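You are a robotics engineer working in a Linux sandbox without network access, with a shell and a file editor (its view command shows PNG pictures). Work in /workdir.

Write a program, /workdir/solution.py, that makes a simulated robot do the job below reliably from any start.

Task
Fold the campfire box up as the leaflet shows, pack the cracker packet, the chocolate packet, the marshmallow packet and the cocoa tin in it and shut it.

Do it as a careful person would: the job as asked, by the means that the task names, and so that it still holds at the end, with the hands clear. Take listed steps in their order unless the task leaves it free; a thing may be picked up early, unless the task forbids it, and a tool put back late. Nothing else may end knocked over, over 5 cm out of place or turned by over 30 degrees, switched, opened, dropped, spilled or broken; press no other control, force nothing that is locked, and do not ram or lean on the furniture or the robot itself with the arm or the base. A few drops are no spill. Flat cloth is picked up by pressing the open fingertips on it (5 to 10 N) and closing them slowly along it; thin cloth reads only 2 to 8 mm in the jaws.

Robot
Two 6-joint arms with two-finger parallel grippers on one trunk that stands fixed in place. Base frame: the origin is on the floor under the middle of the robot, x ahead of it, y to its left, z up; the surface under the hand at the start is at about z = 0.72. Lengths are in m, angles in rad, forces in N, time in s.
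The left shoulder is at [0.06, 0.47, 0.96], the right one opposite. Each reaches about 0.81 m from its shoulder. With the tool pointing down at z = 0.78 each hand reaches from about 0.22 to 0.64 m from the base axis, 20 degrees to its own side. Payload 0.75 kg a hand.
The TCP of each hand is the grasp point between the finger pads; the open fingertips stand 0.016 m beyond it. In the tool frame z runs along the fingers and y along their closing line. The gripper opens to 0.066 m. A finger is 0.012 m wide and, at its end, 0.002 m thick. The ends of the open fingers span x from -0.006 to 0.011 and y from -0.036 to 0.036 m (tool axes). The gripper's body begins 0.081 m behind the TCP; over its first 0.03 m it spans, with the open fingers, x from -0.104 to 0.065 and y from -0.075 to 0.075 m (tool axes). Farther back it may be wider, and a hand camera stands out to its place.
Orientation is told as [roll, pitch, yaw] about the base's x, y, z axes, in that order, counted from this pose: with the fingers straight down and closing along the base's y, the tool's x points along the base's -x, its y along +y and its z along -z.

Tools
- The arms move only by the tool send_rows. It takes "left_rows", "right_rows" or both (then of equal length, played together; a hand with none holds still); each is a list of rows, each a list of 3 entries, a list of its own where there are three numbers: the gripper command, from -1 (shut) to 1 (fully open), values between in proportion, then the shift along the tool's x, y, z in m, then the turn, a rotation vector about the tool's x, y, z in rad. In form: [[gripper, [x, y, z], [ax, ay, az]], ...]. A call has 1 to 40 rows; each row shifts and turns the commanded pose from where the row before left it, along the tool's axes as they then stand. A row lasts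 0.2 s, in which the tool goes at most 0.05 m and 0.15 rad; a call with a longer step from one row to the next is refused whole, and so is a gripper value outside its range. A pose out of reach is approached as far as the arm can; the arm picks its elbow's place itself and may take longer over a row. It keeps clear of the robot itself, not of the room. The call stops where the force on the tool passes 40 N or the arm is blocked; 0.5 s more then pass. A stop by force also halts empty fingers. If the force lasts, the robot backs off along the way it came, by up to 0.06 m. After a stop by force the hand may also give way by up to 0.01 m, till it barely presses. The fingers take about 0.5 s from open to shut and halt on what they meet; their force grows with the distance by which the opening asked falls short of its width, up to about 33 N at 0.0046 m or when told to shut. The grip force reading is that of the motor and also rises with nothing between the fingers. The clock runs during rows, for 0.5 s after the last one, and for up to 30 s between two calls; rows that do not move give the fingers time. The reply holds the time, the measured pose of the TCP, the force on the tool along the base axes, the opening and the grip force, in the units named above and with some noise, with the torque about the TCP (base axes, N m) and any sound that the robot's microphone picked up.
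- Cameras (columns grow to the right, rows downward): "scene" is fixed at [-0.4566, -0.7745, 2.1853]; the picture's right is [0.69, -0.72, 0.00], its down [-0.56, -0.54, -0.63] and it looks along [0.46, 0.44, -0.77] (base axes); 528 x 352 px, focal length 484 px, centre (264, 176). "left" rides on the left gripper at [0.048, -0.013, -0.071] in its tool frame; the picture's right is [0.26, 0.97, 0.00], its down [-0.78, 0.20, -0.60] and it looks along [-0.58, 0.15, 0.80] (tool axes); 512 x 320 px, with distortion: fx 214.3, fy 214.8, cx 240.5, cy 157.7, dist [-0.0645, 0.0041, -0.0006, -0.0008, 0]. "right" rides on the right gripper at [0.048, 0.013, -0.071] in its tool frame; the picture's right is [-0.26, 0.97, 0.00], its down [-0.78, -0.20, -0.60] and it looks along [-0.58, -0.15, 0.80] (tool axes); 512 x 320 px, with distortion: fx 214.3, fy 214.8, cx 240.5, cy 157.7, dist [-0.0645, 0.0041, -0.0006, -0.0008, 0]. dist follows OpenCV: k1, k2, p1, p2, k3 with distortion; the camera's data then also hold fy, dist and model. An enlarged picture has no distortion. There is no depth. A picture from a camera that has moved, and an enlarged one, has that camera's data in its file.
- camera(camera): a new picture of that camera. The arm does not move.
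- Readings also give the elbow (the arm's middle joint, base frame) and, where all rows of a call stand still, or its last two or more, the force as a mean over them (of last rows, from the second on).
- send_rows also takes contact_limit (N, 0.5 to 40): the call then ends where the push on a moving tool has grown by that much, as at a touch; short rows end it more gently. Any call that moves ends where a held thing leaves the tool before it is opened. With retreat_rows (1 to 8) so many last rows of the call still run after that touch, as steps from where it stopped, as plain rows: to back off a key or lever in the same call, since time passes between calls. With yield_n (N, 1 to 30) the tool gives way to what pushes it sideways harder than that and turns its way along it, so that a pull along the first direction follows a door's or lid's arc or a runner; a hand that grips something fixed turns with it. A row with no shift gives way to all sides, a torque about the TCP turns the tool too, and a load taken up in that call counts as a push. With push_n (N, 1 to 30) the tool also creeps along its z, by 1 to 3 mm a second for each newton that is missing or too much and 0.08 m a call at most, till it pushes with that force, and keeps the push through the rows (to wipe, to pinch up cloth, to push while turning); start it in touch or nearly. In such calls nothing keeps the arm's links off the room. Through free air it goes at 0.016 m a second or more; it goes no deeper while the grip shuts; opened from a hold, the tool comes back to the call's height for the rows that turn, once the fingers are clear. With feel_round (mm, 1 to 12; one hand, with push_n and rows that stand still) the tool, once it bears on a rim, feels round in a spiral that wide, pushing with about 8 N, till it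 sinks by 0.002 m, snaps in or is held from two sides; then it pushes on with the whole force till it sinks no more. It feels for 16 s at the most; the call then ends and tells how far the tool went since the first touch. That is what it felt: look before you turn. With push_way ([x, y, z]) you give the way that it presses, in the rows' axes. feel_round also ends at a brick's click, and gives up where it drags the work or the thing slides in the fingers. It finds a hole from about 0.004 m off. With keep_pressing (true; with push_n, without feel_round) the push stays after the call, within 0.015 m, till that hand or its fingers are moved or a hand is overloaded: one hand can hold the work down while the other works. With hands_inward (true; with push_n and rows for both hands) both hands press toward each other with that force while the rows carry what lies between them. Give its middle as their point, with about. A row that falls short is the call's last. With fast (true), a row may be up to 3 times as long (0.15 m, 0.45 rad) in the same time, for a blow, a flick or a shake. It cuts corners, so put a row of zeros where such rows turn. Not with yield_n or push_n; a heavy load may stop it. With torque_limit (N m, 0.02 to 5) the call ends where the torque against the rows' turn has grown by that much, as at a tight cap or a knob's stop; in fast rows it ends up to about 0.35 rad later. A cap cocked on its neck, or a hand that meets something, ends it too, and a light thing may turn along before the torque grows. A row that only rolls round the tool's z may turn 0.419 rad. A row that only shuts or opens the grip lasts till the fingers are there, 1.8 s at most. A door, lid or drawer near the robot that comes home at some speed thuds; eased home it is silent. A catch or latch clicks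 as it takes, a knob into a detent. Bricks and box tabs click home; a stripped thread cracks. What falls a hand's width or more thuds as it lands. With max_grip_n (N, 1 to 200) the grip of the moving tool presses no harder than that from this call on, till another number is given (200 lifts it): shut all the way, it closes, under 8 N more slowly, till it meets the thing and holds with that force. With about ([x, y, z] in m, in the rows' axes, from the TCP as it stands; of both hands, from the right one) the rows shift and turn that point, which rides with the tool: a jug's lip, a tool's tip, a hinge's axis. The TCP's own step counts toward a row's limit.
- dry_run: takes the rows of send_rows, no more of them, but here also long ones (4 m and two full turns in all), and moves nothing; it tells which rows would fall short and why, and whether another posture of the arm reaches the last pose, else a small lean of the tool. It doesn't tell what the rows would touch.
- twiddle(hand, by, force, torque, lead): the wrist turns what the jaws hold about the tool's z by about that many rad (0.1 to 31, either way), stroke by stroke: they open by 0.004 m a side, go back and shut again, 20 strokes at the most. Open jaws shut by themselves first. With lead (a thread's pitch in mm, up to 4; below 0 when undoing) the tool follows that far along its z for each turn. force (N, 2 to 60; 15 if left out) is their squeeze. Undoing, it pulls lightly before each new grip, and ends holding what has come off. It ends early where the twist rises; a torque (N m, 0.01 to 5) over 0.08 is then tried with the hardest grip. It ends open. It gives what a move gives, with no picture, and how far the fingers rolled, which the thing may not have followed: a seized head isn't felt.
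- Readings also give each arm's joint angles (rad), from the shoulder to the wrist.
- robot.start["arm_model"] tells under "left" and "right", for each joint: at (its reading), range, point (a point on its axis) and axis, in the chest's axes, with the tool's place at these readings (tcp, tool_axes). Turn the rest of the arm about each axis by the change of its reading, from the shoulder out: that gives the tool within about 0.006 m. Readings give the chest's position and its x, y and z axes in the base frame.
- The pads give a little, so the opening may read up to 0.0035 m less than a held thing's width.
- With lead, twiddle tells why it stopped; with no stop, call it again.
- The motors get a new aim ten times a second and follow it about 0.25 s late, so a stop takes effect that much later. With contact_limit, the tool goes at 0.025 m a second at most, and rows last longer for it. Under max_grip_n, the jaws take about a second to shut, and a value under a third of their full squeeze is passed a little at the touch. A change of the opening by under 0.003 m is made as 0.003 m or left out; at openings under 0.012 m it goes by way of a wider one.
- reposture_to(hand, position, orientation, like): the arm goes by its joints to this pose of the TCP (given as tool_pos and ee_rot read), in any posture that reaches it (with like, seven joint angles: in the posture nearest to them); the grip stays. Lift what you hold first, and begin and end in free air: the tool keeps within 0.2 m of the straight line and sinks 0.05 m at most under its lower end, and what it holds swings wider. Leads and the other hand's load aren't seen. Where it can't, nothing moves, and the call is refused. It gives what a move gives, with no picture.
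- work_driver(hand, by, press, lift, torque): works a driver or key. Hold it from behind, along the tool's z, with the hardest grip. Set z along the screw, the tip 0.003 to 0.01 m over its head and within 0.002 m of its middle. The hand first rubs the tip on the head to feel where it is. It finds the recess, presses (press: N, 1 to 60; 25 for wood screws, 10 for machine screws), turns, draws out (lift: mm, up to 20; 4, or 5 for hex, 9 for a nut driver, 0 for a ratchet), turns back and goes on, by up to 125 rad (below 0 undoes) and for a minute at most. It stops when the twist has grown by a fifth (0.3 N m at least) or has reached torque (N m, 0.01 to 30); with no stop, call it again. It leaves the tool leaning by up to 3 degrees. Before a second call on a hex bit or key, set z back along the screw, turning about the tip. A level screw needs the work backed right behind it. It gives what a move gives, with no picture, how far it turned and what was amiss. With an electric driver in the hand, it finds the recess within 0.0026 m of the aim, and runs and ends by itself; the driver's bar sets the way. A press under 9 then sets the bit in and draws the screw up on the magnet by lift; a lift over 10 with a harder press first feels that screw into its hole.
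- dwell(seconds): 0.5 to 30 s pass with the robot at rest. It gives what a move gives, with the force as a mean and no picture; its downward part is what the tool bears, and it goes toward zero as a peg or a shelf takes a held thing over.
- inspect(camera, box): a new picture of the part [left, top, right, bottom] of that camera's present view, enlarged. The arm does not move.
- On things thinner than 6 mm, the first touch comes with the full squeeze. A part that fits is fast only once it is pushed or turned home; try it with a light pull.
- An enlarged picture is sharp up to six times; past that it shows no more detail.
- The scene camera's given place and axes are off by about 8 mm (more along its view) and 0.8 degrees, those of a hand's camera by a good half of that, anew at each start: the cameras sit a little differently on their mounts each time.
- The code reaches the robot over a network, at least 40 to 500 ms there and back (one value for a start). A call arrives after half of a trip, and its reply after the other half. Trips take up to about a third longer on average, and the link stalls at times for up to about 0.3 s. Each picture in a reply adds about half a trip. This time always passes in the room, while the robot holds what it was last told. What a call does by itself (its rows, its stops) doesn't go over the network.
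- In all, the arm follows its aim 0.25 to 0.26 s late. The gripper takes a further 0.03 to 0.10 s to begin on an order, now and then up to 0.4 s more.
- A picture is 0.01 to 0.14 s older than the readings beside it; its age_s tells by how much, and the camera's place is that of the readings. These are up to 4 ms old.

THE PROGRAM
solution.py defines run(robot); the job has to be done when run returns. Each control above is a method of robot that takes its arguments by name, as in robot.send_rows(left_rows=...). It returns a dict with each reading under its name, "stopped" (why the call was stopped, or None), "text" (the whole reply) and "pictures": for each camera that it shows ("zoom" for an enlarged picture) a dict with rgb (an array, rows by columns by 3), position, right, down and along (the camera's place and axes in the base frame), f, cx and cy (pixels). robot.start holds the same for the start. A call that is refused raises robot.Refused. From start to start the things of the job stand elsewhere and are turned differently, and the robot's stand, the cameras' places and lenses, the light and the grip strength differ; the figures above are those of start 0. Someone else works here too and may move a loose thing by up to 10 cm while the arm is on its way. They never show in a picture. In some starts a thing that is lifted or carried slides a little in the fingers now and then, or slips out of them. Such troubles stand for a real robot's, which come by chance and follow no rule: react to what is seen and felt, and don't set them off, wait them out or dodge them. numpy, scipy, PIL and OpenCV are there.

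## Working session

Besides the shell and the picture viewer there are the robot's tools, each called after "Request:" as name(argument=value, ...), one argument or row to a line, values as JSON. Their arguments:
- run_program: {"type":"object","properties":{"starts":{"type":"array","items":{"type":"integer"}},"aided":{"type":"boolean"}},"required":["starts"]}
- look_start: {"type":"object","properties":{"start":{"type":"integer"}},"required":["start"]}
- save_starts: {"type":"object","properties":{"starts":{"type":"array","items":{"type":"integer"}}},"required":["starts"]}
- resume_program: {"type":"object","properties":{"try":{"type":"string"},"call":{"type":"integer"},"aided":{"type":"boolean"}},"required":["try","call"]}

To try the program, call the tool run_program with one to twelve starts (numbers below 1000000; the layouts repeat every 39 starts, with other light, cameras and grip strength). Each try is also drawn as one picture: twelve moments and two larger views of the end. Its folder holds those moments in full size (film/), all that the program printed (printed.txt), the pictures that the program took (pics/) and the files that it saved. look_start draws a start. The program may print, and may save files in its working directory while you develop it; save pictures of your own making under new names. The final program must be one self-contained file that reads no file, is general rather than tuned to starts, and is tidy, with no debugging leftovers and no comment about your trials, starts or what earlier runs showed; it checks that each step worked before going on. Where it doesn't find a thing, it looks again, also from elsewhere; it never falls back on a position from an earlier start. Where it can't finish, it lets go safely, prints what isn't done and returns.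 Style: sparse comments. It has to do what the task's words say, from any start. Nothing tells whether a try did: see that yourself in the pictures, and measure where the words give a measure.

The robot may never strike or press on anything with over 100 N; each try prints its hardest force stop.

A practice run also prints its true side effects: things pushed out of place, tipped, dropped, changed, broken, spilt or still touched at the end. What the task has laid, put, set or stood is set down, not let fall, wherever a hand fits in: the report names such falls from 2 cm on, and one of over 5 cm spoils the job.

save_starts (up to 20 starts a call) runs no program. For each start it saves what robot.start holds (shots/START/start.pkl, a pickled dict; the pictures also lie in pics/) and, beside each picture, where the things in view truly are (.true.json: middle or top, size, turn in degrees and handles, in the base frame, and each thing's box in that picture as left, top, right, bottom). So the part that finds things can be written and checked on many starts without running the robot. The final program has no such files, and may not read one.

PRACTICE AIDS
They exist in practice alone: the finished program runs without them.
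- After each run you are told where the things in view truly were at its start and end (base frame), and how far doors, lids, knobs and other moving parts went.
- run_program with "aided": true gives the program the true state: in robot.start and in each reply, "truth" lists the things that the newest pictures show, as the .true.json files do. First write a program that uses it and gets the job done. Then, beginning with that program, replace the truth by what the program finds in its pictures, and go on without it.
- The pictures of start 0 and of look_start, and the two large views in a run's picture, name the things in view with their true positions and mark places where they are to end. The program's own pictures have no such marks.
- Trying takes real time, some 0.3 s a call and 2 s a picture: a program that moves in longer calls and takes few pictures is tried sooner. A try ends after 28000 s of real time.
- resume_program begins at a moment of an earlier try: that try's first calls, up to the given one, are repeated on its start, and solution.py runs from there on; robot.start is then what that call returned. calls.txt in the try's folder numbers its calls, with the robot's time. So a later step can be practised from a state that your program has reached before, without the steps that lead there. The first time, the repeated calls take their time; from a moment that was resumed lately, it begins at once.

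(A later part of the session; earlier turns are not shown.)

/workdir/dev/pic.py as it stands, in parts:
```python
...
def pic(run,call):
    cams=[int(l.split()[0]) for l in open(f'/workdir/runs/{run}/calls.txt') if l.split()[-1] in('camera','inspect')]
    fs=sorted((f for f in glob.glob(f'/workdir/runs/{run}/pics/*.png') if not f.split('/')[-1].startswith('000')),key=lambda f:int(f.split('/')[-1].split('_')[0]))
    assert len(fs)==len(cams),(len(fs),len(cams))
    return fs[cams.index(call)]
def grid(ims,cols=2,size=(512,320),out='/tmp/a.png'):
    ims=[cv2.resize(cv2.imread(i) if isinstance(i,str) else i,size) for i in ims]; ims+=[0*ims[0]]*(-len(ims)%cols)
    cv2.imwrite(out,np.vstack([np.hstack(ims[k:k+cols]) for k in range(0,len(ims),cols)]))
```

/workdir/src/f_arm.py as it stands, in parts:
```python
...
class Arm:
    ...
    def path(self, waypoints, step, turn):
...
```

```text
truly, at the start (base frame, m): campfire box middle [0.438, -0.042, 0.721], turned -2.0 degrees; cracker packet middle [0.518, -0.384, 0.734], turned 53.0 degrees; campfire box inside top [0.438, -0.041, 0.723], turned -2.0 degrees; chocolate packet middle [0.635, -0.235, 0.729], turned -137.0 degrees; marshmallow packet middle [0.554, 0.365, 0.734], turned 39.0 degrees; cocoa tin middle [0.39, 0.437, 0.734], turned 151.0 degrees; campfire box lid middle [0.447, 0.176, 0.721], turned to 0.0 degrees (shut 90.0, open 0.0); campfire box lid flap middle [0.452, 0.278, 0.721], turned to 0.0 degrees (shut 90.0, open 0.0); campfire box left lid wing middle [0.341, 0.184, 0.721], turned to 0.0 degrees (shut 90.0, open 0.0); campfire box left front ear middle [0.317, -0.15, 0.721], turned to -0.0 degrees (shut 90.0, open 0.0); campfire box right lid wing middle [0.554, 0.174, 0.721], turned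 to 0.0 degrees (shut 90.0, open 0.0); campfire box left side middle [0.321, -0.037, 0.721], turned to 0.0 degrees (shut 90.0, open 0.0); campfire box back wall middle [0.443, 0.069, 0.721], turned to -0.0 degrees (shut 90.0, open 0.0); campfire box front wall middle [0.433, -0.154, 0.721], turned to -0.0 degrees (shut 90.0, open 0.0); campfire box wall top middle [0.432, -0.182, 0.721], turned to -0.0 degrees (shut 90.0, open 0.0); campfire box left back ear middle [0.326, 0.074, 0.721], turned to 0.0 degrees (shut 90.0, open 0.0)
truly, at the end (base frame, m): campfire box middle [0.394, -0.018, 0.721], turned 1.0 degrees; cracker packet middle [0.368, 0.019, 0.737], turned 2.0 degrees; campfire box inside top [0.394, -0.016, 0.723], turned 1.0 degrees; chocolate packet middle [0.426, -0.045, 0.732], turned -179.0 degrees; cocoa tin middle [0.449, 0.018, 0.737], turned 91.0 degrees; campfire box left side middle [0.303, -0.019, 0.747], turned to 90.0 degrees (shut 90.0, open 0.0); campfire box left lid wing middle [0.308, -0.014, 0.751], turned to 92.5 degrees (shut 90.0, open 0.0); campfire box wall top middle [0.395, -0.101, 0.772], turned to 89.5 degrees (shut 90.0, open 0.0); campfire box front wall middle [0.395, -0.105, 0.747], turned to 89.4 degrees (shut 90.0, open 0.0); campfire box lid flap middle [0.395, -0.093, 0.749], turned to 86.6 degrees (shut 90.0, open 0.0); campfire box inner wall middle [0.395, -0.097, 0.747], turned to 89.7 degrees (shut 90.0, open 0.0); campfire box lid middle [0.394, -0.011, 0.771], turned to 93.1 degrees (shut 90.0, open 0.0); campfire box left back ear middle [0.33, 0.065, 0.746], turned to 89.4 degrees (shut 90.0, open 0.0)
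truly, parts that move: campfire box lid turns from 90 (shut) to 0 (open) degrees: 0 at the start, -1.2 to 93.1 on the way, 93.1 at the end; campfire box lid flap turns from 90 (shut) to 0 (open) degrees: 0 at the start, 0 to 110.8 on the way, 86.6 at the end; campfire box left lid wing turns from 90 (shut) to 0 (open) degrees: 0 at the start, 0 to 156.9 on the way, 92.5 at the end; campfire box left front ear turns from 90 (shut) to 0 (open) degrees: -0 at the start, -52.6 to 157.9 on the way, 89.6 at the end; campfire box right lid wing turns from 90 (shut) to 0 (open) degrees: 0 at the start, 0 to 150.7 on the way, 89.7 at the end; campfire box left side turns from 90 (shut) to 0 (open) degrees: 0 at the start, 0 to 154.4 on the way, 90 at the end; campfire box back wall turns from 90 (shut) to 0 (open) degrees: -0 at the start, -0.2 to 90.5 on the way, 87.5 at the end; campfire box front wall turns from 90 (shut) to 0 (open) degrees: -0 at the start, -0.1 to 91.2 on the way, 89.4 at the end

start 1061: the program ran to its end; ended at 1949 s after 1012 calls; force stops 1, the hardest at 47 N; side effects: none; picture: runs/102_start1061/film.png
truly, at the start (base frame, m): campfire box middle [0.393, -0.123, 0.721], turned 13.0 degrees; cracker packet middle [0.719, -0.278, 0.734], turned 130.0 degrees; campfire box inside top [0.393, -0.122, 0.723], turned 13.0 degrees; chocolate packet middle [0.38, -0.412, 0.729], turned 127.0 degrees; marshmallow packet middle [0.504, 0.336, 0.734], turned 131.0 degrees; cocoa tin middle [0.321, 0.338, 0.734], turned 108.0 degrees; campfire box lid middle [0.344, 0.089, 0.721], turned to 0.0 degrees (shut 90.0, open 0.0); campfire box front wall middle [0.418, -0.232, 0.721], turned to -0.0 degrees (shut 90.0,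 open 0.0); campfire box wall top middle [0.425, -0.26, 0.721], turned to -0.0 degrees (shut 90.0, open 0.0); campfire box inner wall middle [0.431, -0.287, 0.721], turned to -0.0 degrees (shut 90.0, open 0.0); campfire box left lid wing middle [0.239, 0.069, 0.721], turned to 0.0 degrees (shut 90.0, open 0.0); campfire box back wall middle [0.368, -0.014, 0.721], turned to -0.0 degrees (shut 90.0, open 0.0); campfire box lid flap middle [0.321, 0.189, 0.721], turned to 0.0 degrees (shut 90.0, open 0.0); campfire box right lid wing middle [0.447, 0.116, 0.721], turned to 0.0 degrees (shut 90.0, open 0.0); campfire box left front ear middle [0.305, -0.259, 0.721], turned to -0.0 degrees (shut 90.0, open 0.0); campfire box right front ear middle [0.532, -0.207, 0.721], turned to -0.0 degrees (shut 90.0, open 0.0)
truly, at the end (base frame, m): campfire box middle [0.394, -0.012, 0.722], turned 0.0 degrees; cracker packet middle [0.747, -0.268, 0.734], turned 129.0 degrees; campfire box inside top [0.394, -0.01, 0.723], turned 0.0 degrees; chocolate packet middle [0.38, -0.412, 0.729], turned 127.0 degrees; marshmallow packet middle [0.432, 0.433, 0.734], turned -180.0 degrees; cocoa tin middle [0.381, 0.518, 0.734], turned 108.0 degrees; campfire box lid flap middle [0.396, 0.299, 0.739], turned to 56.0 degrees (shut 90.0, open 0.0); campfire box left lid wing middle [0.31, 0.21, 0.741], turned to 92.7 degrees (shut 90.0, open 0.0); scrap tray middle [0.39, 0.94, 0.731], turned 0.0 degrees; campfire box lid middle [0.396, 0.206, 0.722], turned to -0.0 degrees (shut 90.0, open 0.0)
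truly, parts that move: campfire box lid turns from 90 (shut) to 0 (open) degrees: 0 at the start, 0 to 0.2 on the way, -0 at the end; campfire box front wall turns from 90 (shut) to 0 (open) degrees: -0 at the start, -0 to 90.9 on the way, 89.4 at the end; campfire box wall top turns from 90 (shut) to 0 (open) degrees: -0 at the start, -0 to 97.6 on the way, 89.7 at the end; campfire box inner wall turns from 90 (shut) to 0 (open) degrees: -0 at the start, -0.3 to 109.4 on the way, 89.5 at the end; campfire box left lid wing turns from 90 (shut) to 0 (open) degrees: 0 at the start, 0 to 156.8 on the way, 92.7 at the end; campfire box back wall turns from 90 (shut) to 0 (open) degrees: -0 at the start, -0.7 to 1.5 on the way, 0 at the end; campfire box lid flap turns from 90 (shut) to 0 (open) degrees: 0 at the start, 0 to 107.6 on the way, 56 at the end; campfire box right lid wing turns from 90 (shut) to 0 (open) degrees: 0 at the start, 0 to 149.9 on the way, 89.7 at the end
```

```bash
cd /workdir; dev/st 102; for s in 1002 1061; do echo == $s; grep -n -E "marshm|cracker|CHECKPOINT|trouble" runs/102_start$s/out.txt | cut -c1-150 | head -50; done
```

```text
102_start1002: survey 37;make_room 91;raise_sides 612;tuck_ears 663;lock_front 842;crease_lid 1174;trouble fill Failed('no pose within reach');trouble fill Failed('no pose within reach');trouble fill Failed('no pose within reach');trouble fill Failed('no pose within reach');GAVE UP fill no pose within reach;
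102_start1010: survey 37;make_room 93;raise_sides 425;tuck_ears 476;lock_front 597;crease_lid 905;fill 1051;trouble shut Stopped('something is in the way');trouble shut Failed('the lid does not stay shut');trouble shut Failed('the lid does not stay shut');trouble shut Failed('the lid does not stay shut');GAVE UP shut the lid does not stay shut;
102_start1023: survey 37;make_room 92;raise_sides 383;tuck_ears 434;lock_front 605;crease_lid 888;fill 1009;shut 1086;
102_start1031: survey 37;make_room 102;raise_sides 371;tuck_ears 422;lock_front 568;crease_lid 925;fill 1046;trouble shut Stopped('something is in the way');shut 1178;
102_start1032: survey 37;make_room 73;raise_sides 458;tuck_ears 509;lock_front 631;crease_lid 885;fill 1010;shut 1087;
102_start1037: survey 37;make_room 82;raise_sides 396;tuck_ears 448;lock_front 570;crease_lid 873;fill 1049;trouble shut Failed('the lid does not stay shut');trouble shut Failed('the lid does not stay shut');shut 1280;
102_start1045: survey 37;make_room 37;raise_sides 404;tuck_ears 455;lock_front 580;crease_lid 822;fill 964;shut 1041;
102_start1054: survey 37;make_room 73;raise_sides 325;tuck_ears 376;lock_front 478;crease_lid 827;fill 970;trouble shut Failed('the lid does not stay shut');trouble shut Failed('the lid does not stay shut');shut 1200;
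102_start1061: survey 37;make_room 73;raise_sides 350;tuck_ears 401;lock_front 520;crease_lid 978;trouble fill Failed('no pose within reach');trouble fill Failed('no pose within reach');trouble fill Failed('no pose within reach');trouble fill Failed('no pose within reach');GAVE UP fill no pose within reach;
102_start1070: survey 37;make_room 74;raise_sides 394;tuck_ears 445;lock_front 570;crease_lid 880;fill 1043;trouble shut Stopped('something is in the way');shut 1169;
102_start427: survey 45;make_room 84;raise_sides 515;tuck_ears 566;lock_front 699;crease_lid 1085;trouble fill Failed('no pose within reach');fill 1226;shut 1303;
102_start428: survey 37;make_room 74;raise_sides 405;tuck_ears 457;lock_front 580;crease_lid 980;fill 1094;trouble shut Failed('the lid does not stay shut');trouble shut Failed('the lid does not stay shut');trouble shut Failed('the lid does not stay shut');shut 1402;
== 1002
45:  VIEW 34 right ok n88 0.94 cracker packet err[-4 2 0] |  b[-1 2 1]
47:  VIEW 34 right ok n29 0.60 marshmallow packet err[27 -477 9] |  b[-3 0 1]
50:CHECKPOINT survey 37
53:  VIEW 39 right ok n73 1.00 cracker packet err[-4 0 -1] |  b[-4 0 1]
55:  VIEW 41 right ok n70 1.00 cracker packet err[-4 -0 -1] |  b[-4 0 1]
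69:  VIEW 55 right ok n70 1.00 cracker packet err[-4 1 -1] |  b[-4 0 1]
106:CHECKPOINT make_room 91
623:CHECKPOINT raise_sides 612
679:CHECKPOINT tuck_ears 663
859:CHECKPOINT lock_front 842
1188:CHECKPOINT crease_lid 1174
1191:  VIEW 1176 right ok n60 1.00 cracker packet err[-10 5 0] | lbe=89 lf=58 llw=89 rbe=83 rlw=95 b[-15 7 -1]
1193:  VIEW 1178 right ok n71 1.00 cracker packet err[-7 5 0] | lbe=89 lf=58 llw=89 rbe=83 rlw=95 b[-15 7 -1]
1218:  VIEW 1201 right ok n60 1.00 cracker packet err[-16 6 1] | fw=89 iw=90 lbe=89 lfe=90 ls=91 rbe=83 rfe=90 rs=90 wt=90 b[-17 7 -1]
1246:  VIEW 1229 left ok n82 1.00 cracker packet err[-14 6 1] | fw=89 iw=90 lbe=89 lfe=90 ls=91 rbe=83 rfe=90 rs=90 wt=90 b[-15 8 -1]
1277:  VIEW 1257 right ok n46 0.90 cracker packet err[-16 6 -0] | fw=89 iw=90 lbe=89 lfe=90 ls=91 rbe=83 rfe=90 rs=90 wt=90 b[-19 6 -1]
1283:  VIEW 1263 right ok n29 0.66 marshmallow packet err[9 -325 -79] | lbe=89 lf=58 llw=89 ls=91 rbe=83 rlw=95 rs=90 wt=90 b[-18 6 -1]
1284:NOTE trouble fill Failed('no pose within reach')
1290:  VIEW 1270 right ok n29 0.67 marshmallow packet err[8 -326 -78] | lbe=89 lf=58 llw=89 ls=91 rbe=83 rlw=95 rs=90 wt=90 b[-16 6 -1]
1291:NOTE trouble fill Failed('no pose within reach')
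1297:  VIEW 1277 right ok n29 0.67 marshmallow packet err[8 -326 -78] | lbe=89 lf=58 llw=89 ls=91 rbe=83 rlw=95 rs=90 wt=90 b[-17 6 -1]
1298:NOTE trouble fill Failed('no pose within reach')
1304:  VIEW 1284 right ok n29 0.67 marshmallow packet err[7 -326 -78] | lbe=89 lf=58 llw=89 ls=91 rbe=83 rlw=95 rs=90 wt=90 b[-17 6 -1]
1305:NOTE trouble fill Failed('no pose within reach')
== 1061
27:  VIEW 21 left ok n68 1.00 marshmallow packet err[3 8 1] |  b[-14 -3 -1]
46:  VIEW 34 right ok n82 0.87 cracker packet err[-1 -2 -12] |  b[-4 -1 -0]
50:CHECKPOINT survey 37
53:  VIEW 39 left ok n68 1.00 marshmallow packet err[0 4 1] |  b[-3 -1 -0]
55:  VIEW 41 left ok n68 1.00 marshmallow packet err[-0 4 1] |  b[-3 -1 -0]
67:  VIEW 53 left ok n61 1.00 marshmallow packet err[-2 3 0] |  b[-3 -1 -0]
87:CHECKPOINT make_room 73
363:CHECKPOINT raise_sides 350
419:CHECKPOINT tuck_ears 401
538:CHECKPOINT lock_front 520
991:CHECKPOINT crease_lid 978
1001:  VIEW 987 scene ok n94 1.00 cracker packet err[3 4 -0] | lf=56 llw=93 b[-1 -3 -0]
1003:  VIEW 989 right ok n66 1.00 cracker packet err[1 3 -0] | fw=89 iw=90 lf=56 lfe=90 llw=93 rbe=90 rfe=90 rs=90 wt=90 b[-1 -3 -0]
1005:  VIEW 991 right ok n60 1.00 cracker packet err[2 1 -0] | fw=89 iw=90 lf=56 lfe=90 llw=93 rbe=90 rfe=90 rs=90 wt=90 b[-1 -3 -0]
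1016:  VIEW 1002 right ok n71 0.99 cracker packet err[2 3 0] | fw=89 iw=90 lf=56 lfe=90 llw=93 rbe=90 rfe=90 rs=90 wt=90 b[-1 -2 0]
1017:NOTE trouble fill Failed('no pose within reach')
1022:  VIEW 1007 scene ok n94 1.00 cracker packet err[1 3 0] | lf=56 llw=93 b[-1 -1 0]
1023:NOTE trouble fill Failed('no pose within reach')
1025:  VIEW 1009 scene ok n94 1.00 cracker packet err[0 3 -0] | lf=56 llw=93 b[-0 -1 0]
1026:NOTE trouble fill Failed('no pose within reach')
1028:  VIEW 1011 scene ok n94 1.00 cracker packet err[-1 3 -0] | lf=56 llw=93 b[0 -1 0]
1029:NOTE trouble fill Failed('no pose within reach')
```

```bash
cd /workdir; for s in 1054 1037 428 1023; do echo == $s; awk '/CHECKPOINT fill/{f=1} f' runs/102_start$s/out.txt | grep -E "NOTE lid|VIEW|trouble|lift_off" | cut -c1-230 | awk '/NOTE lid/{printf "%s ", substr($0,10); n++; if(n%2==0) print ""; next} {print}' | head -22; done
```

```text
== 1054
  VIEW 972 right ok n68 1.00 front=90 top=90 inner=89 flap=58 ls=90 lfe=90 lbe=90 lw=91 rs=91 rfe=90 rbe=86 rw=92 | fw=89 iw=90 lbe=86 lfe=90 ls=90 rbe=90 rfe=90 rs=91 wt=89 b[1 -3 -0]
  VIEW 977 left ok n39 1.00 front=90 top=90 inner=89 flap=58 ls=90 lfe=90 lbe=90 lw=91 rs=91 rfe=90 rbe=86 rw=92 | fw=91 iw=90 lf=60 lfe=90 ls=90 rfe=91 rlw=92 rs=91 wt=89 b[2 -1 -0]
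  VIEW 1019 right ok n61 0.98 front=90 top=90 inner=89 back=90 lid=67 flap=58 ls=90 lfe=90 lbe=90 lw=91 rs=91 rfe=90 rbe=87 rw=92 | bw=90 fw=89 iw=90 l=66 lbe=90 lf=57 llw=93 rbe=91 rlw=92 wt=90 b[1 -3 -0]
#1041 2241 lift_off r[-4 -61 70] e[-2.9 1.4 -2.5] F[1 0 -6] o0 bw=88 fw=89 iw=90 l=94 lbe=89 lf=86 lfe=90 rbe=90 rfe=90 wt=90 b[3 -5 -1]  
None [241, np.int64(252)] [84, 86, 87] right [220, np.int64(226)] [85, 86, 87] 
None [204, np.int64(287)] [80, 32, -30] right [116, np.int64(173)] [81, 29, -30] 
None [141, np.int64(288)] [52, 25, 10] right [122, np.int64(231)] [52, 25, 10] 
None [141, np.int64(284)] [52, 42, -30] right [121, np.int64(211)] [52, 42, -30] 
None [198, np.int64(267)] [80, 44, 10] right [142, np.int64(256)] [81, 44, 10] 
None [142, np.int64(304)] [0, 0, 58] right [121, np.int64(222)] [0, 0, 58] 
None [140, np.int64(304)] [14, 0, 58] right [121, np.int64(227)] [14, 0, 58] 
None [140, np.int64(322)] [35, 8, 58] right [123, np.int64(240)] [35, 8, 58] 
None [141, np.int64(312)] [52, 25, 58] right [121, np.int64(231)] [52, 25, 58] 
None [196, np.int64(264)] [80, 44, 58] right [150, np.int64(247)] [81, 44, 58] 
None [175, np.int64(232)] [85, 59, 59] right [176, np.int64(235)] [86, 60, 62] 
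None [221, np.int64(230)] [85, 83, 69] right [222, np.int64(229)] [86, 84, 69] 
  VIEW 1044 scene ok n241 0.96 front=90 top=90 inner=89 back=85 lid=86 flap=87 ls=90 lfe=90 lbe=90 lw=91 rs=91 rfe=90 rbe=87 rw=92 |  b[0 -2 -1]
NOTE trouble shut Failed('the lid does not stay shut')
  VIEW 1048 scene ok n237 0.94 front=90 top=90 inner=89 back=85 lid=86 flap=87 ls=90 lfe=90 lbe=90 lw=91 rs=91 rfe=90 rbe=87 rw=92 |  b[-1 -2 -0]
None [229, np.int64(246)] [85, 90, 87] right [199, np.int64(199)] [85, 90, 87] 
None [202, np.int64(286)] [80, 28, -30] right [112, np.int64(168)] [81, 27, -30] 
None [144, np.int64(285)] [52, 25, 10] right [118, np.int64(215)] [52, 25, 10] 
== 1037
  VIEW 1051 right ok n67 1.00 front=90 top=90 inner=89 flap=58 ls=90 lfe=89 lbe=90 lw=97 rs=90 rfe=89 rbe=89 rw=94 | fw=89 iw=90 lbe=84 lfe=90 ls=90 rbe=90 rfe=90 rs=90 wt=89 b[3 -4 -1]
  VIEW 1056 left ok n40 1.00 front=90 top=90 inner=89 flap=58 ls=90 lfe=89 lbe=90 lw=97 rs=90 rfe=89 rbe=89 rw=94 | fw=90 iw=90 lf=58 lfe=90 ls=90 rfe=90 rlw=94 rs=90 wt=89 b[4 -1 -0]
  VIEW 1098 right ok n58 0.97 front=90 top=90 inner=89 back=90 lid=67 flap=58 ls=90 lfe=89 lbe=90 lw=97 rs=90 rfe=89 rbe=89 rw=94 | bw=90 fw=89 iw=90 l=66 lbe=90 lf=56 llw=94 rbe=91 rlw=94 wt=89 b[4 -3 -1]
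#1120 2335 lift_off r[0 -61 75] e[0.6 0.8 1.6] F[0 1 -4] o0 bw=88 fw=89 iw=90 l=93 lbe=89 lf=86 lfe=90 rbe=89 rfe=90 wt=89 b[4 -8 -1]  
None [209, np.int64(209)] [87, 92, 87] right [183, np.int64(183)] [87, 92, 87] 
None [149, np.int64(245)] [52, 25, -30] right [121, np.int64(183)] [52, 25, -30] 
None [149, np.int64(246)] [52, 25, 10] right [121, np.int64(184)] [52, 25, 10] 
None [149, np.int64(251)] [52, 42, -30] right [121, np.int64(171)] [52, 42, -30] 
None [149, np.int64(254)] [52, 42, 10] right [121, np.int64(191)] [52, 42, 10] 
None [149, np.int64(263)] [0, 0, 58] right [121, np.int64(225)] [0, 0, 58] 
None [151, np.int64(274)] [16, 0, 58] right [121, np.int64(227)] [16, 0, 58] 
None [150, np.int64(245)] [35, 8, 58] right [121, np.int64(206)] [35, 8, 58] 
None [149, np.int64(249)] [52, 25, 58] right [121, np.int64(202)] [52, 25, 58] 
None [149, np.int64(297)] [52, 42, 58] right [121, np.int64(216)] [52, 42, 58] 
None [235, np.int64(248)] [88, 72, 58] right [175, np.int64(221)] [88, 72, 58] 
None [234, np.int64(239)] [88, 78, 58] right [220, np.int64(245)] [88, 79, 62] 
  VIEW 1123 scene ok n234 0.98 front=90 top=90 inner=89 back=88 lid=79 flap=62 ls=90 lfe=89 lbe=90 lw=97 rs=90 rfe=89 rbe=89 rw=94 | fw=89 iw=90 l=93 lbe=89 lf=86 lfe=90 llw=94 ls=89 wt=89 b[2 -2 -1]
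NOTE trouble shut Failed('the lid does not stay shut')
  VIEW 1127 scene ok n232 0.98 front=90 top=90 inner=89 back=88 lid=80 flap=62 ls=90 lfe=89 lbe=90 lw=97 rs=90 rfe=89 rbe=89 rw=94 | fw=89 iw=90 l=93 lbe=89 lf=86 lfe=90 llw=94 ls=89 wt=89 b[2 -2 -1]
None [209, np.int64(209)] [87, 92, 87] right [183, np.int64(183)] [87, 92, 87] 
None [151, np.int64(248)] [52, 25, -30] right [121, np.int64(181)] [52, 25, -30] 
None [151, np.int64(246)] [52, 25, 10] right [121, np.int64(184)] [52, 25, 10] 
== 428
  VIEW 1096 left ok n76 1.00 front=90 top=90 inner=89 flap=59 ls=90 lfe=90 lbe=90 lw=93 rs=90 rfe=90 rbe=89 rw=95 | fw=89 iw=90 lbe=90 lfe=90 ls=90 rbe=87 rfe=90 rs=90 wt=89 b[3 -6 1]
  VIEW 1101 right ok n80 1.00 front=90 top=90 inner=89 flap=59 ls=90 lfe=90 lbe=90 lw=93 rs=90 rfe=90 rbe=89 rw=95 | fw=90 iw=90 lf=58 lfe=90 llw=92 ls=90 rfe=90 rs=90 wt=89 b[1 -3 0]
  VIEW 1143 left ok n60 0.98 front=90 top=90 inner=89 back=90 lid=67 flap=59 ls=90 lfe=90 lbe=90 lw=93 rs=90 rfe=90 rbe=89 rw=95 | bw=90 fw=89 iw=90 l=66 lbe=91 lf=56 llw=92 rbe=90 rlw=94 wt=89 b[2 -6 1]
#1165 2568 lift_off l[2 -65 70] e[0.2 -1.7 -2.5] F[-1 3 -5] o0 bw=88 fw=89 iw=90 l=94 lbe=89 lf=86 lfe=90 rbe=89 rfe=90 wt=89 b[3 -12 2]  
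None [236, np.int64(239)] [87, 92, 87] left [178, np.int64(178)] [87, 92, 87] 
None [150, np.int64(258)] [52, 25, -30] left [120, np.int64(167)] [52, 25, -30] 
None [153, np.int64(262)] [52, 25, 10] left [120, np.int64(168)] [52, 25, 10] 
None [158, np.int64(290)] [52, 42, -30] left [120, np.int64(184)] [52, 42, -30] 
None [158, np.int64(290)] [52, 42, 10] left [120, np.int64(181)] [52, 42, 10] 
None [153, np.int64(286)] [0, 0, 59] left [120, np.int64(221)] [0, 0, 59] 
None [155, np.int64(295)] [15, 0, 59] left [120, np.int64(222)] [15, 0, 59] 
None [146, np.int64(282)] [35, 8, 59] left [120, np.int64(222)] [35, 8, 59] 
None [158, np.int64(288)] [52, 25, 59] left [120, np.int64(195)] [52, 25, 59] 
None [157, np.int64(310)] [52, 42, 59] left [120, np.int64(205)] [52, 42, 59] 
None [260, np.int64(298)] [85, 57, 58] left [163, np.int64(222)] [88, 54, 58] 
None [258, np.int64(269)] [88, 86, 59] left [226, np.int64(226)] [88, 86, 68] 
  VIEW 1168 scene ok n258 0.96 front=90 top=90 inner=89 back=88 lid=86 flap=68 ls=90 lfe=90 lbe=90 lw=93 rs=90 rfe=90 rbe=89 rw=95 | fw=89 iw=90 l=94 lf=86 rfe=90 rlw=94 rs=90 wt=89 b[2 -4 0]
NOTE trouble shut Failed('the lid does not stay shut')
  VIEW 1172 scene ok n260 0.97 front=90 top=90 inner=89 back=87 lid=86 flap=68 ls=90 lfe=90 lbe=90 lw=93 rs=90 rfe=90 rbe=89 rw=95 | fw=89 iw=90 l=94 lf=86 rfe=90 rlw=94 rs=90 wt=89 b[2 -4 -0]
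None [238, np.int64(239)] [87, 92, 87] left [176, np.int64(176)] [87, 92, 87] 
None [158, np.int64(266)] [52, 25, -30] left [119, np.int64(159)] [52, 25, -30] 
None [161, np.int64(270)] [52, 25, 10] left [119, np.int64(161)] [52, 25, 10] 
== 1023
  VIEW 1011 right ok n74 1.00 front=90 top=90 inner=89 flap=58 ls=89 lfe=87 lbe=89 lw=93 rs=90 rfe=88 rbe=89 rw=95 | fw=89 iw=89 lbe=83 lfe=90 ls=90 rbe=90 rfe=90 rs=90 wt=90 b[-1 -3 -0]
  VIEW 1016 left ok n61 1.00 front=90 top=90 inner=89 flap=58 ls=89 lfe=88 lbe=89 lw=93 rs=90 rfe=88 rbe=89 rw=95 | fw=90 iw=89 lf=58 lfe=90 ls=90 rfe=90 rlw=94 rs=90 wt=90 b[-2 1 -0]
  VIEW 1058 right ok n61 0.97 front=90 top=90 inner=89 back=90 lid=67 flap=58 ls=89 lfe=88 lbe=89 lw=93 rs=90 rfe=88 rbe=89 rw=95 | bw=90 fw=89 iw=89 l=66 lbe=90 lf=57 llw=96 rbe=90 rlw=94 wt=90 b[-1 -3 -0]
#1080 2075 lift_off r[-1 -60 73] e[0.3 1.7 0.0] F[-0 -0 -6] o0 bw=88 fw=89 iw=89 l=93 lbe=89 lf=86 lfe=90 rbe=89 rfe=90 wt=90 b[-2 -4 -0]  
None [239, np.int64(239)] [87, 92, 87] right [180, np.int64(180)] [87, 92, 87] 
None [175, np.int64(284)] [52, 25, -30] right [121, np.int64(170)] [52, 25, -30] 
None [175, np.int64(284)] [52, 25, 10] right [121, np.int64(170)] [52, 25, 10] 
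None [175, np.int64(308)] [52, 42, -30] right [121, np.int64(182)] [52, 42, -30] 
None [175, np.int64(308)] [52, 42, 10] right [121, np.int64(181)] [52, 42, 10] 
None [168, np.int64(291)] [1, 0, 58] right [121, np.int64(220)] [1, 0, 58] 
None [168, np.int64(297)] [15, 0, 58] right [121, np.int64(222)] [15, 0, 58] 
None [171, np.int64(307)] [35, 8, 58] right [121, np.int64(201)] [35, 8, 58] 
None [175, np.int64(307)] [52, 25, 58] right [121, np.int64(185)] [52, 25, 58] 
None [175, np.int64(326)] [52, 42, 58] right [121, np.int64(204)] [52, 42, 58] 
None [279, np.int64(340)] [87, 57, 59] right [166, np.int64(222)] [87, 57, 59] 
None [268, np.int64(268)] [88, 87, 58] right [220, np.int64(220)] [88, 87, 68] 
  VIEW 1083 scene ok n268 1.00 front=90 top=90 inner=89 back=88 lid=87 flap=68 ls=89 lfe=88 lbe=89 lw=93 rs=90 rfe=86 rbe=88 rw=95 | fw=89 iw=89 l=93 lbe=89 lf=86 lfe=90 llw=96 ls=89 wt=90 b[-2 -0 0]
```

```bash
cd /workdir; for s in 1010 1031 1070 1054 1037 428 427 1032 1045; do echo == $s; awk '/CHECKPOINT fill/{f=1} f' runs/102_start$s/out.txt | sed 's/np.int64(\([0-9]*\))/\1/' | awk '/NOTE lid/{n++; if(n<=2) a=a substr($0,10) " "; next} /VIEW/&&n>0{match($0,/back=[-0-9]+ lid=[-0-9]+ flap=[-0-9]+/); print a, "->", $4,$5,$6, substr($0,RSTART,RLENGTH), "| truth", t; n=0; a=""; next} /^#/{ x=""; for(i=1;i<=NF;i++) if($i~/^(bw|l|lf)=/) x=x" "$i; if(x!="") t=x} /trouble/{print}' | cut -c1-200; done
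```

```text
== 1010
NOTE trouble shut Stopped('something is in the way')
None [173, 201] [92, 92, 87] right [135, 199] [92, 92, 87]  -> ok n342 1.00 back=41 lid=19 flap=53 | truth  lf=54
None [235, 237] [87, 92, 87] right [198, 199] [88, 92, 87]  -> ok n281 0.99 back=89 lid=85 flap=65 | truth  l=94 lf=86
NOTE trouble shut Failed('the lid does not stay shut')
None [238, 238] [88, 92, 87] right [192, 194] [88, 92, 87]  -> ok n320 0.98 back=90 lid=83 flap=69 | truth  l=94 lf=86
None [239, 239] [89, 92, 87] right [198, 198] [88, 92, 87]  -> ok n323 0.99 back=90 lid=82 flap=69 | truth  l=94 lf=84
NOTE trouble shut Failed('the lid does not stay shut')
None [241, 244] [87, 91, 87] right [191, 192] [88, 90, 87]  -> ok n319 0.98 back=90 lid=83 flap=69 | truth  l=94 lf=84
None [239, 239] [88, 92, 87] right [200, 200] [88, 92, 87]  -> ok n319 0.98 back=89 lid=83 flap=69 | truth  l=94 lf=84
NOTE trouble shut Failed('the lid does not stay shut')
== 1031
NOTE trouble shut Stopped('something is in the way')
None [168, 209] [89, 92, 87] right [118, 175] [89, 92, 87]  -> ok n283 1.00 back=39 lid=20 flap=57 | truth  bw=42 l=16 lf=56
None [255, 256] [89, 92, 87] right [180, 181] [87, 92, 87]  -> ok n270 0.97 back=88 lid=88 flap=69 | truth  bw=88 l=93
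== 1070
NOTE trouble shut Stopped('something is in the way')
None [159, 244] [89, 92, 87] right [126, 182] [91, 92, 87]  -> ok n292 0.99 back=38 lid=20 flap=53 | truth  bw=42 l=15 lf=54
None [247, 248] [89, 92, 87] right [189, 189] [88, 92, 87]  -> ok n323 1.00 back=88 lid=89 flap=70 | truth  bw=88 l=94
== 1054
None [241, 252] [84, 86, 87] right [220, 226] [85, 86, 87]  -> ok n241 0.96 back=85 lid=86 flap=87 | truth  l=94 lf=86
NOTE trouble shut Failed('the lid does not stay shut')
None [229, 246] [85, 90, 87] right [199, 199] [85, 90, 87]  -> ok n220 0.96 back=86 lid=86 flap=67 | truth  l=94 lf=86
None [218, 231] [89, 93, 87] right [182, 182] [88, 91, 87]  -> ok n222 0.96 back=86 lid=86 flap=67 | truth  l=94 lf=84
NOTE trouble shut Failed('the lid does not stay shut')
None [243, 253] [85, 88, 87] right [212, 215] [85, 87, 87]  -> ok n243 0.96 back=86 lid=86 flap=66 | truth  l=94 lf=84
None [249, 259] [85, 89, 87] right [205, 205] [86, 89, 87]  -> ok n249 0.96 back=86 lid=89 flap=87 | truth  l=94 lf=84
== 1037
None [209, 209] [87, 92, 87] right [183, 183] [87, 92, 87]  -> ok n234 0.98 back=88 lid=79 flap=62 | truth  l=93 lf=86
NOTE trouble shut Failed('the lid does not stay shut')
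None [209, 209] [87, 92, 87] right [183, 183] [87, 92, 87]  -> ok n233 0.98 back=88 lid=80 flap=62 | truth  l=93 lf=86
None [209, 209] [88, 92, 87] right [182, 182] [87, 92, 87]  -> ok n234 0.98 back=88 lid=79 flap=63 | truth  l=93 lf=86
NOTE trouble shut Failed('the lid does not stay shut')
None [209, 209] [87, 92, 87] right [181, 181] [87, 92, 87]  -> ok n234 0.99 back=88 lid=79 flap=60 | truth  l=93 lf=86
None [209, 209] [87, 92, 87] right [182, 183] [88, 92, 87]  -> ok n239 0.98 back=88 lid=92 flap=87 | truth  l=93 lf=85
== 428
None [236, 239] [87, 92, 87] left [178, 178] [87, 92, 87]  -> ok n258 0.96 back=88 lid=86 flap=68 | truth  l=94 lf=86
NOTE trouble shut Failed('the lid does not stay shut')
None [238, 239] [87, 92, 87] left [176, 176] [87, 92, 87]  -> ok n260 0.97 back=87 lid=86 flap=67 | truth  l=94 lf=86
None [236, 239] [87, 92, 87] left [179, 179] [87, 92, 87]  -> ok n262 0.97 back=88 lid=86 flap=68 | truth  l=94 lf=84
NOTE trouble shut Failed('the lid does not stay shut')
None [239, 240] [87, 92, 87] left [177, 177] [87, 92, 87]  -> ok n264 0.99 back=88 lid=86 flap=67 | truth  l=94 lf=84
None [238, 240] [87, 92, 87] left [178, 179] [87, 92, 87]  -> ok n263 0.98 back=88 lid=86 flap=69 | truth  l=94 lf=84
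NOTE trouble shut Failed('the lid does not stay shut')
None [240, 240] [87, 92, 87] left [176, 176] [87, 92, 87]  -> ok n265 0.99 back=87 lid=86 flap=67 | truth  l=94 lf=84
None [239, 240] [87, 92, 87] left [178, 178] [87, 92, 87]  -> ok n269 1.00 back=88 lid=86 flap=69 | truth  l=94 lf=84
== 427
None [140, 140] [87, 91, 87] right [162, 184] [87, 90, 87]  -> ok n143 1.00 back=88 lid=90 flap=70 | truth  l=92 lf=88
== 1032
None [223, 223] [87, 92, 87] right [189, 189] [88, 92, 87]  -> ok n306 0.99 back=89 lid=86 flap=70 | truth  l=94 lf=86
== 1045
None [242, 242] [87, 92, 87] right [184, 184] [87, 92, 87]  -> ok n270 0.99 back=87 lid=87 flap=68 | truth  l=93 lf=87
```

```bash
cd /workdir; sed -n 20,50p runs/102_start1002/out.txt | cut -c1-200; sed -n 1278,1290p runs/102_start1002/out.txt | cut -c1-200; ls runs/102_start1002/pics | head -40; cat dev/pic.py
```

```text
#16 38 travel:calibrate l[40 8 80] e[-0.4 -0.0 -0.3] F[11 -9 1] o66  b[4 5 0]  
  VIEW 17 left ok n75 0.87  |  b[3 4 0]
NOTE gain left 530 [1.08 1.   0.96]
#18 43 travel:calibrate l[39 9 90] e[-0.7 0.6 0.2] F[-7 6 -3] o66  b[3 4 0]  
  VIEW 19 left ok n57 0.98  |  b[4 5 0]
NOTE gain left 538 [1.08 1.   0.96]
#20 48 travel:look_from l[299 -307 281] e[0.5 2.1 0.8] F[-4 1 2] o66  b[4 5 0]  
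  VIEW 21 left ok n42 0.78 cocoa tin err[4 3 63] |  b[3 5 0]
#22 51 travel:park l[276 -498 209] e[2.1 -0.4 -1.3] F[-2 -0 4] o66  b[3 5 0]  
#23 55 travel:calibrate r[9 143 149] e[-2.8 1.0 -0.5] F[5 7 1] o66  b[3 5 0]  
  VIEW 24 right ok n127 1.00  |  b[2 6 0]
NOTE gain right 588 [1.07 1.   0.96]
#25 60 travel:calibrate r[10 141 111] e[-1.0 -1.0 1.2] F[6 9 -0] o66  b[2 6 0]  
  VIEW 26 right ok n127 0.97  |  b[1 3 1]
NOTE gain right 675 [1.07 1.   0.96]
#27 68 travel:calibrate r[7 142 110] e[-1.8 0.2 -0.3] F[-6 -8 -2] o66  b[1 3 1]  
  VIEW 28 right ok n67 0.99  |  b[0 3 1]
NOTE gain right 461 [1.07 1.   0.96]
#29 73 travel:calibrate r[7 141 80] e[-2.1 -0.5 -0.3] F[6 9 1] o66  b[0 3 1]  
  VIEW 30 right ok n88 0.99  |  b[-0 3 1]
NOTE gain right 529 [1.07 1.   0.96]
#31 76 travel:calibrate r[9 141 89] e[0.4 -0.6 -0.7] F[-5 -9 -4] o66  b[-0 3 1]  
  VIEW 32 right ok n134 0.98  |  b[-0 3 1]
NOTE gain right 687 [1.07 1.   0.96]
#33 81 travel:look_from r[133 472 282] e[-0.6 -0.8 1.9] F[-4 -3 2] o66  b[-0 3 1]  
  VIEW 34 right ok n88 0.94 cracker packet err[-4 2 0] |  b[-1 2 1]
  VIEW 34 right ok n72 1.00 chocolate packet err[-2 4 -0] |  b[-2 2 1]
  VIEW 34 right ok n29 0.60 marshmallow packet err[27 -477 9] |  b[-3 0 1]
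#35 86 travel:park r[337 309 232] e[0.5 -0.0 1.9] F[-1 -0 4] o66  b[-3 0 1]  
  VIEW 36 scene ok n273 0.99  |  b[-3 0 1]
CHECKPOINT survey 37
  VIEW 1257 right BAD n21 0.60 cocoa tin err[-11 7 58] | fw=89 iw=90 lbe=89 lfe=90 ls=91 rbe=83 rfe=90 rs=90 wt=90 b[-19 6 -1]
  VIEW 1257 right ok n46 1.00 chocolate packet err[-19 5 1] | fw=89 iw=90 lbe=89 lfe=90 ls=91 rbe=83 rfe=90 rs=90 wt=90 b[-18 6 -1]
#1258 2383 travel:park r[328 221 230] e[0.3 1.5 0.2] F[-1 -5 1] o45 lf=58 rbe=83 rlw=95 rs=90 b[-18 6 -1]  
#1260 2388 travel:look_from r[-146 402 279] e[-4.4 1.3 -0.8] F[12 1 -4] o66 lbe=89 lf=58 llw=89 rlw=95 b[-18 6 -1]  
#1262 2391 travel:look_from r[-43 220 281] e[-1.4 -0.4 0.9] F[-11 -7 3] o66 lbe=89 lf=58 llw=89 ls=91 rbe=83 rlw=95 rs=90 wt=90 b[-18 6 -1]  
  VIEW 1263 right ok n29 0.66 marshmallow packet err[9 -325 -79] | lbe=89 lf=58 llw=89 ls=91 rbe=83 rlw=95 rs=90 wt=90 b[-18 6 -1]
NOTE trouble fill Failed('no pose within reach')
#1264 grip o65.9 S0 Fz2 lbe=89 lf=58 llw=89 ls=91 rbe=83 rlw=95 rs=90 wt=90 b[-18 6 -1]  
#1265 2394 withdraw r[-43 221 330] e[0.0 0.8 -1.4] F[9 5 -5] o66 lbe=89 lf=58 llw=89 ls=91 rbe=83 rlw=95 rs=90 wt=90 b[-18 6 -1]  
#1266 2399 travel:park r[329 218 233] e[1.9 -1.0 3.3] F[-1 -5 1] o66 lf=58 rbe=83 rlw=95 rs=90 b[-18 6 -1]  
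  VIEW 1267 scene ok n339 1.00 front=90 top=90 inner=89 flap=55 ls=91 lfe=90 lbe=88 lw=89 rs=89 rfe=90 rbe=89 rw=91 | lf=58 rbe=83 rlw=95 rs=90 b[-16 7 -1]
#1269 2404 travel:look_from r[-43 220 283] e[-2.1 -0.2 2.8] F[4 3 -1] o66 lbe=89 lf=58 llw=89 ls=91 rbe=83 rlw=95 rs=90 wt=90 b[-16 7 -1]  
  VIEW 1270 right ok n29 0.67 marshmallow packet err[8 -326 -78] | lbe=89 lf=58 llw=89 ls=91 rbe=83 rlw=95 rs=90 wt=90 b[-16 6 -1]
000_left.json
000_left.png
000_right.json
000_right.png
000_scene.json
000_scene.png
009_zoom.json
009_zoom.png
010_zoom.json
010_zoom.png
011_zoom.json
011_zoom.png
014_left.json
014_left.png
017_left.json
017_left.png
020_left.json
020_left.png
022_left.json
022_left.png
025_left.json
025_left.png
027_left.json
027_left.png
031_right.json
031_right.png
034_right.json
034_right.png
037_right.json
037_right.png
039_right.json
039_right.png
042_right.json
042_right.png
044_right.json
044_right.png
047_zoom.json
047_zoom.png
048_zoom.json
048_zoom.png
import glob,cv2,numpy as np
def pic(run,call):
    cams=[int(l.split()[0]) for l in open(f'/workdir/runs/{run}/calls.txt') if l.split()[-1] in('camera','inspect')]
    fs=sorted((f for f in glob.glob(f'/workdir/runs/{run}/pics/*.png') if not f.split('/')[-1].startswith('000')),key=lambda f:int(f.split('/')[-1].split('_')[0]))
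    assert len(fs)==len(cams),(len(fs),len(cams))
    return fs[cams.index(call)]
def grid(ims,cols=2,size=(512,320),out='/tmp/a.png'):
    ims=[cv2.resize(cv2.imread(i) if isinstance(i,str) else i,size) for i in ims]; ims+=[0*ims[0]]*(-len(ims)%cols)
    cv2.imwrite(out,np.vstack([np.hstack(ims[k:k+cols]) for k in range(0,len(ims),cols)]))
```

```bash
cd /workdir; sed -n 991,1024p runs/102_start1061/out.txt | cut -c1-220
```

```text
CHECKPOINT crease_lid 978
NOTE real 10:00:22 clock 1892
#979 1898 travel:shift l A[-12.5 75.3 0.3] B[46.0 75.6] o58.5 S0 F[5 11 0] T-0.25 fw=89 iw=90 lbe=84 lfe=90 ls=90 rbe=90 rfe=90 rs=90 wt=90 b[-2 -3 0]  
  VIEW 980 left ok n51 1.00 front=90 top=90 inner=89 flap=56 ls=90 lfe=90 lbe=90 lw=91 rs=90 rfe=90 rbe=91 rw=89 | fw=89 iw=90 lbe=84 lfe=90 ls=90 rbe=90 rfe=90 rs=90 wt=90 b[-2 -2 -0]
#981 1900 shift l A[-9.3 31.9 0.2] B[7.7 31.9] o17.0 S0 F[5 10 2] T-0.20 fw=89 iw=90 lbe=84 lfe=90 ls=90 rbe=90 rfe=90 rs=90 wt=90 b[-2 -2 -0]  
#982 1902 shift l A[-10.3 32.7 0.2] B[-8.1 32.7] o2.2 S18 F[3 6 2] T0.03 fw=89 iw=90 lbe=84 lfe=90 ls=90 rbe=90 rfe=90 rs=90 wt=90 b[8 -2 -1]  
#983 1903 unpinch l A[-0.9 32.3 0.2] B[1.3 32.3] o2.2 S18 F[6 10 2] T-0.13 fw=89 iw=90 lbe=84 lfe=90 ls=90 rbe=90 rfe=90 rs=90 wt=90 b[-2 -1 0]  
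#984 1906 unpinch l A[-15.4 75.0 -0.1] B[42.7 74.9] o58.1 S0 F[1 0 -5] T-0.10 fw=89 iw=90 lbe=84 lfe=90 ls=90 rbe=90 rfe=90 rs=90 wt=90 b[-2 -1 0]  
  VIEW 985 left ok n52 1.00 front=90 top=90 inner=89 flap=56 ls=90 lfe=90 lbe=90 lw=91 rs=90 rfe=90 rbe=91 rw=89 | fw=89 iw=90 lbe=84 lfe=90 ls=90 rbe=90 rfe=90 rs=90 wt=90 b[-2 -3 -0]
#986 1912 travel:park l[-94 590 213] e[1.0 0.2 2.8] F[6 1 1] o58 lf=56 llw=93 b[-2 -3 -0]  
  VIEW 987 scene ok n94 1.00 cracker packet err[3 4 -0] | lf=56 llw=93 b[-1 -3 -0]
#988 1919 travel:pick r[310 -239 78] e[-1.0 6.3 -1.9] F[-5 -2 2] o66 fw=89 iw=90 lf=56 lfe=90 llw=93 rbe=90 rfe=90 rs=90 wt=90 b[-1 -3 -0]  
  VIEW 989 right ok n66 1.00 cracker packet err[1 3 -0] | fw=89 iw=90 lf=56 lfe=90 llw=93 rbe=90 rfe=90 rs=90 wt=90 b[-1 -3 -0]
#990 1921 pick r[309 -241 42] e[-1.5 5.0 -3.0] F[-11 -5 3] o66 fw=89 iw=90 lf=56 lfe=90 llw=93 rbe=90 rfe=90 rs=90 wt=90 b[-1 -3 -0]  
  VIEW 991 right ok n60 1.00 cracker packet err[2 1 -0] | fw=89 iw=90 lf=56 lfe=90 llw=93 rbe=90 rfe=90 rs=90 wt=90 b[-1 -3 -0]
#992 1922 trace r[311 -240 41] e[-0.0 7.3 1.1] F[-13 -5 5] o66 fw=89 iw=90 lf=56 lfe=90 llw=93 rbe=90 rfe=90 rs=90 wt=90 b[-1 -3 -0]  
#993 1923 trace r[313 -240 40] e[2.0 12.7 8.5] F[3 5 12] o66 fw=89 iw=90 lf=56 lfe=90 llw=93 rbe=90 rfe=90 rs=90 wt=90 b[-1 -3 -0]  
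#994 1924 trace r[315 -239 40] e[4.6 18.8 21.8] F[2 4 18] o66 fw=89 iw=90 lf=56 lfe=90 llw=93 rbe=90 rfe=90 rs=90 wt=90 b[-1 -3 -0]  
#995 1925 trace r[319 -239 40] e[10.8 20.7 36.5] F[-7 0 26] o66 fw=89 iw=90 lf=56 lfe=90 llw=93 rbe=90 rfe=90 rs=90 wt=90 b[-1 -3 -0]  
#996 grip o0.0 S5 Fz20 fw=89 iw=90 lf=56 lfe=90 llw=93 rbe=90 rfe=90 rs=90 wt=90 b[-1 -3 -0]  
#997 grip o5.2 S0 Fz18 fw=89 iw=90 lf=56 lfe=90 llw=93 rbe=90 rfe=90 rs=90 wt=90 b[-1 -3 -0]  
#998 1932 trace r[324 -252 40] e[1.8 2.0 -1.2] F[1 0 -5] o6 fw=89 iw=90 lf=56 lfe=90 llw=93 rbe=90 rfe=90 rs=90 wt=90 b[-1 -3 -0]  
#999 1933 trace r[321 -253 54] e[-0.4 3.0 -3.4] F[13 6 -5] o6 fw=89 iw=90 lf=56 lfe=90 llw=93 rbe=90 rfe=90 rs=90 wt=90 b[-1 -3 -0]  
#1000 1935 trace r[324 -251 93] e[1.4 5.4 -1.4] F[1 1 -5] o6 fw=89 iw=90 lf=56 lfe=90 llw=93 rbe=90 rfe=90 rs=90 wt=90 b[-1 -3 -0]  
#1001 1937 travel:pick r[312 -241 80] e[0.9 6.8 0.0] F[2 1 3] o66 fw=89 iw=90 lf=56 lfe=90 llw=93 rbe=90 rfe=90 rs=90 wt=90 b[-1 -3 -0]  
  VIEW 1002 right ok n71 0.99 cracker packet err[2 3 0] | fw=89 iw=90 lf=56 lfe=90 llw=93 rbe=90 rfe=90 rs=90 wt=90 b[-1 -2 0]
NOTE trouble fill Failed('no pose within reach')
#1003 grip o65.9 S0 Fz3 fw=89 iw=90 lf=56 lfe=90 llw=93 rbe=90 rfe=90 rs=90 wt=90 b[-1 -2 0]  
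#1004 1940 withdraw r[294 -233 123] e[0.7 4.5 -2.3] F[14 6 -4] o66 fw=89 iw=90 lf=56 lfe=90 llw=93 rbe=90 rfe=90 rs=90 wt=90 b[-1 -2 0]  
#1005 1946 travel:park r[-94 -569 210] e[1.2 1.7 0.1] F[5 -1 2] o66 lf=56 llw=93 b[-1 -2 0]  
  VIEW 1006 scene ok n295 0.99 front=90 top=90 inner=89 flap=56 ls=90 lfe=90 lbe=90 lw=91 rs=90 rfe=90 rbe=91 rw=89 | lf=56 llw=93 b[-1 -2 0]
  VIEW 1007 scene ok n94 1.00 cracker packet err[1 3 0] | lf=56 llw=93 b[-1 -1 0]
NOTE trouble fill Failed('no pose within reach')
  VIEW 1008 scene ok n297 0.99 front=90 top=90 inner=89 flap=56 ls=90 lfe=90 lbe=90 lw=91 rs=90 rfe=90 rbe=92 rw=89 | lf=56 llw=93 b[-1 -2 0]
```

```bash
cd /workdir; python - <<'EOF'
import sys; sys.path.insert(0,'dev')
from pic import *
r='102_start1002'; q='102_start1061'
grid([pic(r,36),pic(r,21),'runs/%s/ov/034_marshmallow.png'%r,'runs/%s/ov/1263_marshmallow.png'%r,pic(q,989),pic(q,991)],2,(640,400))
EOF
```

```text
(no output)
```

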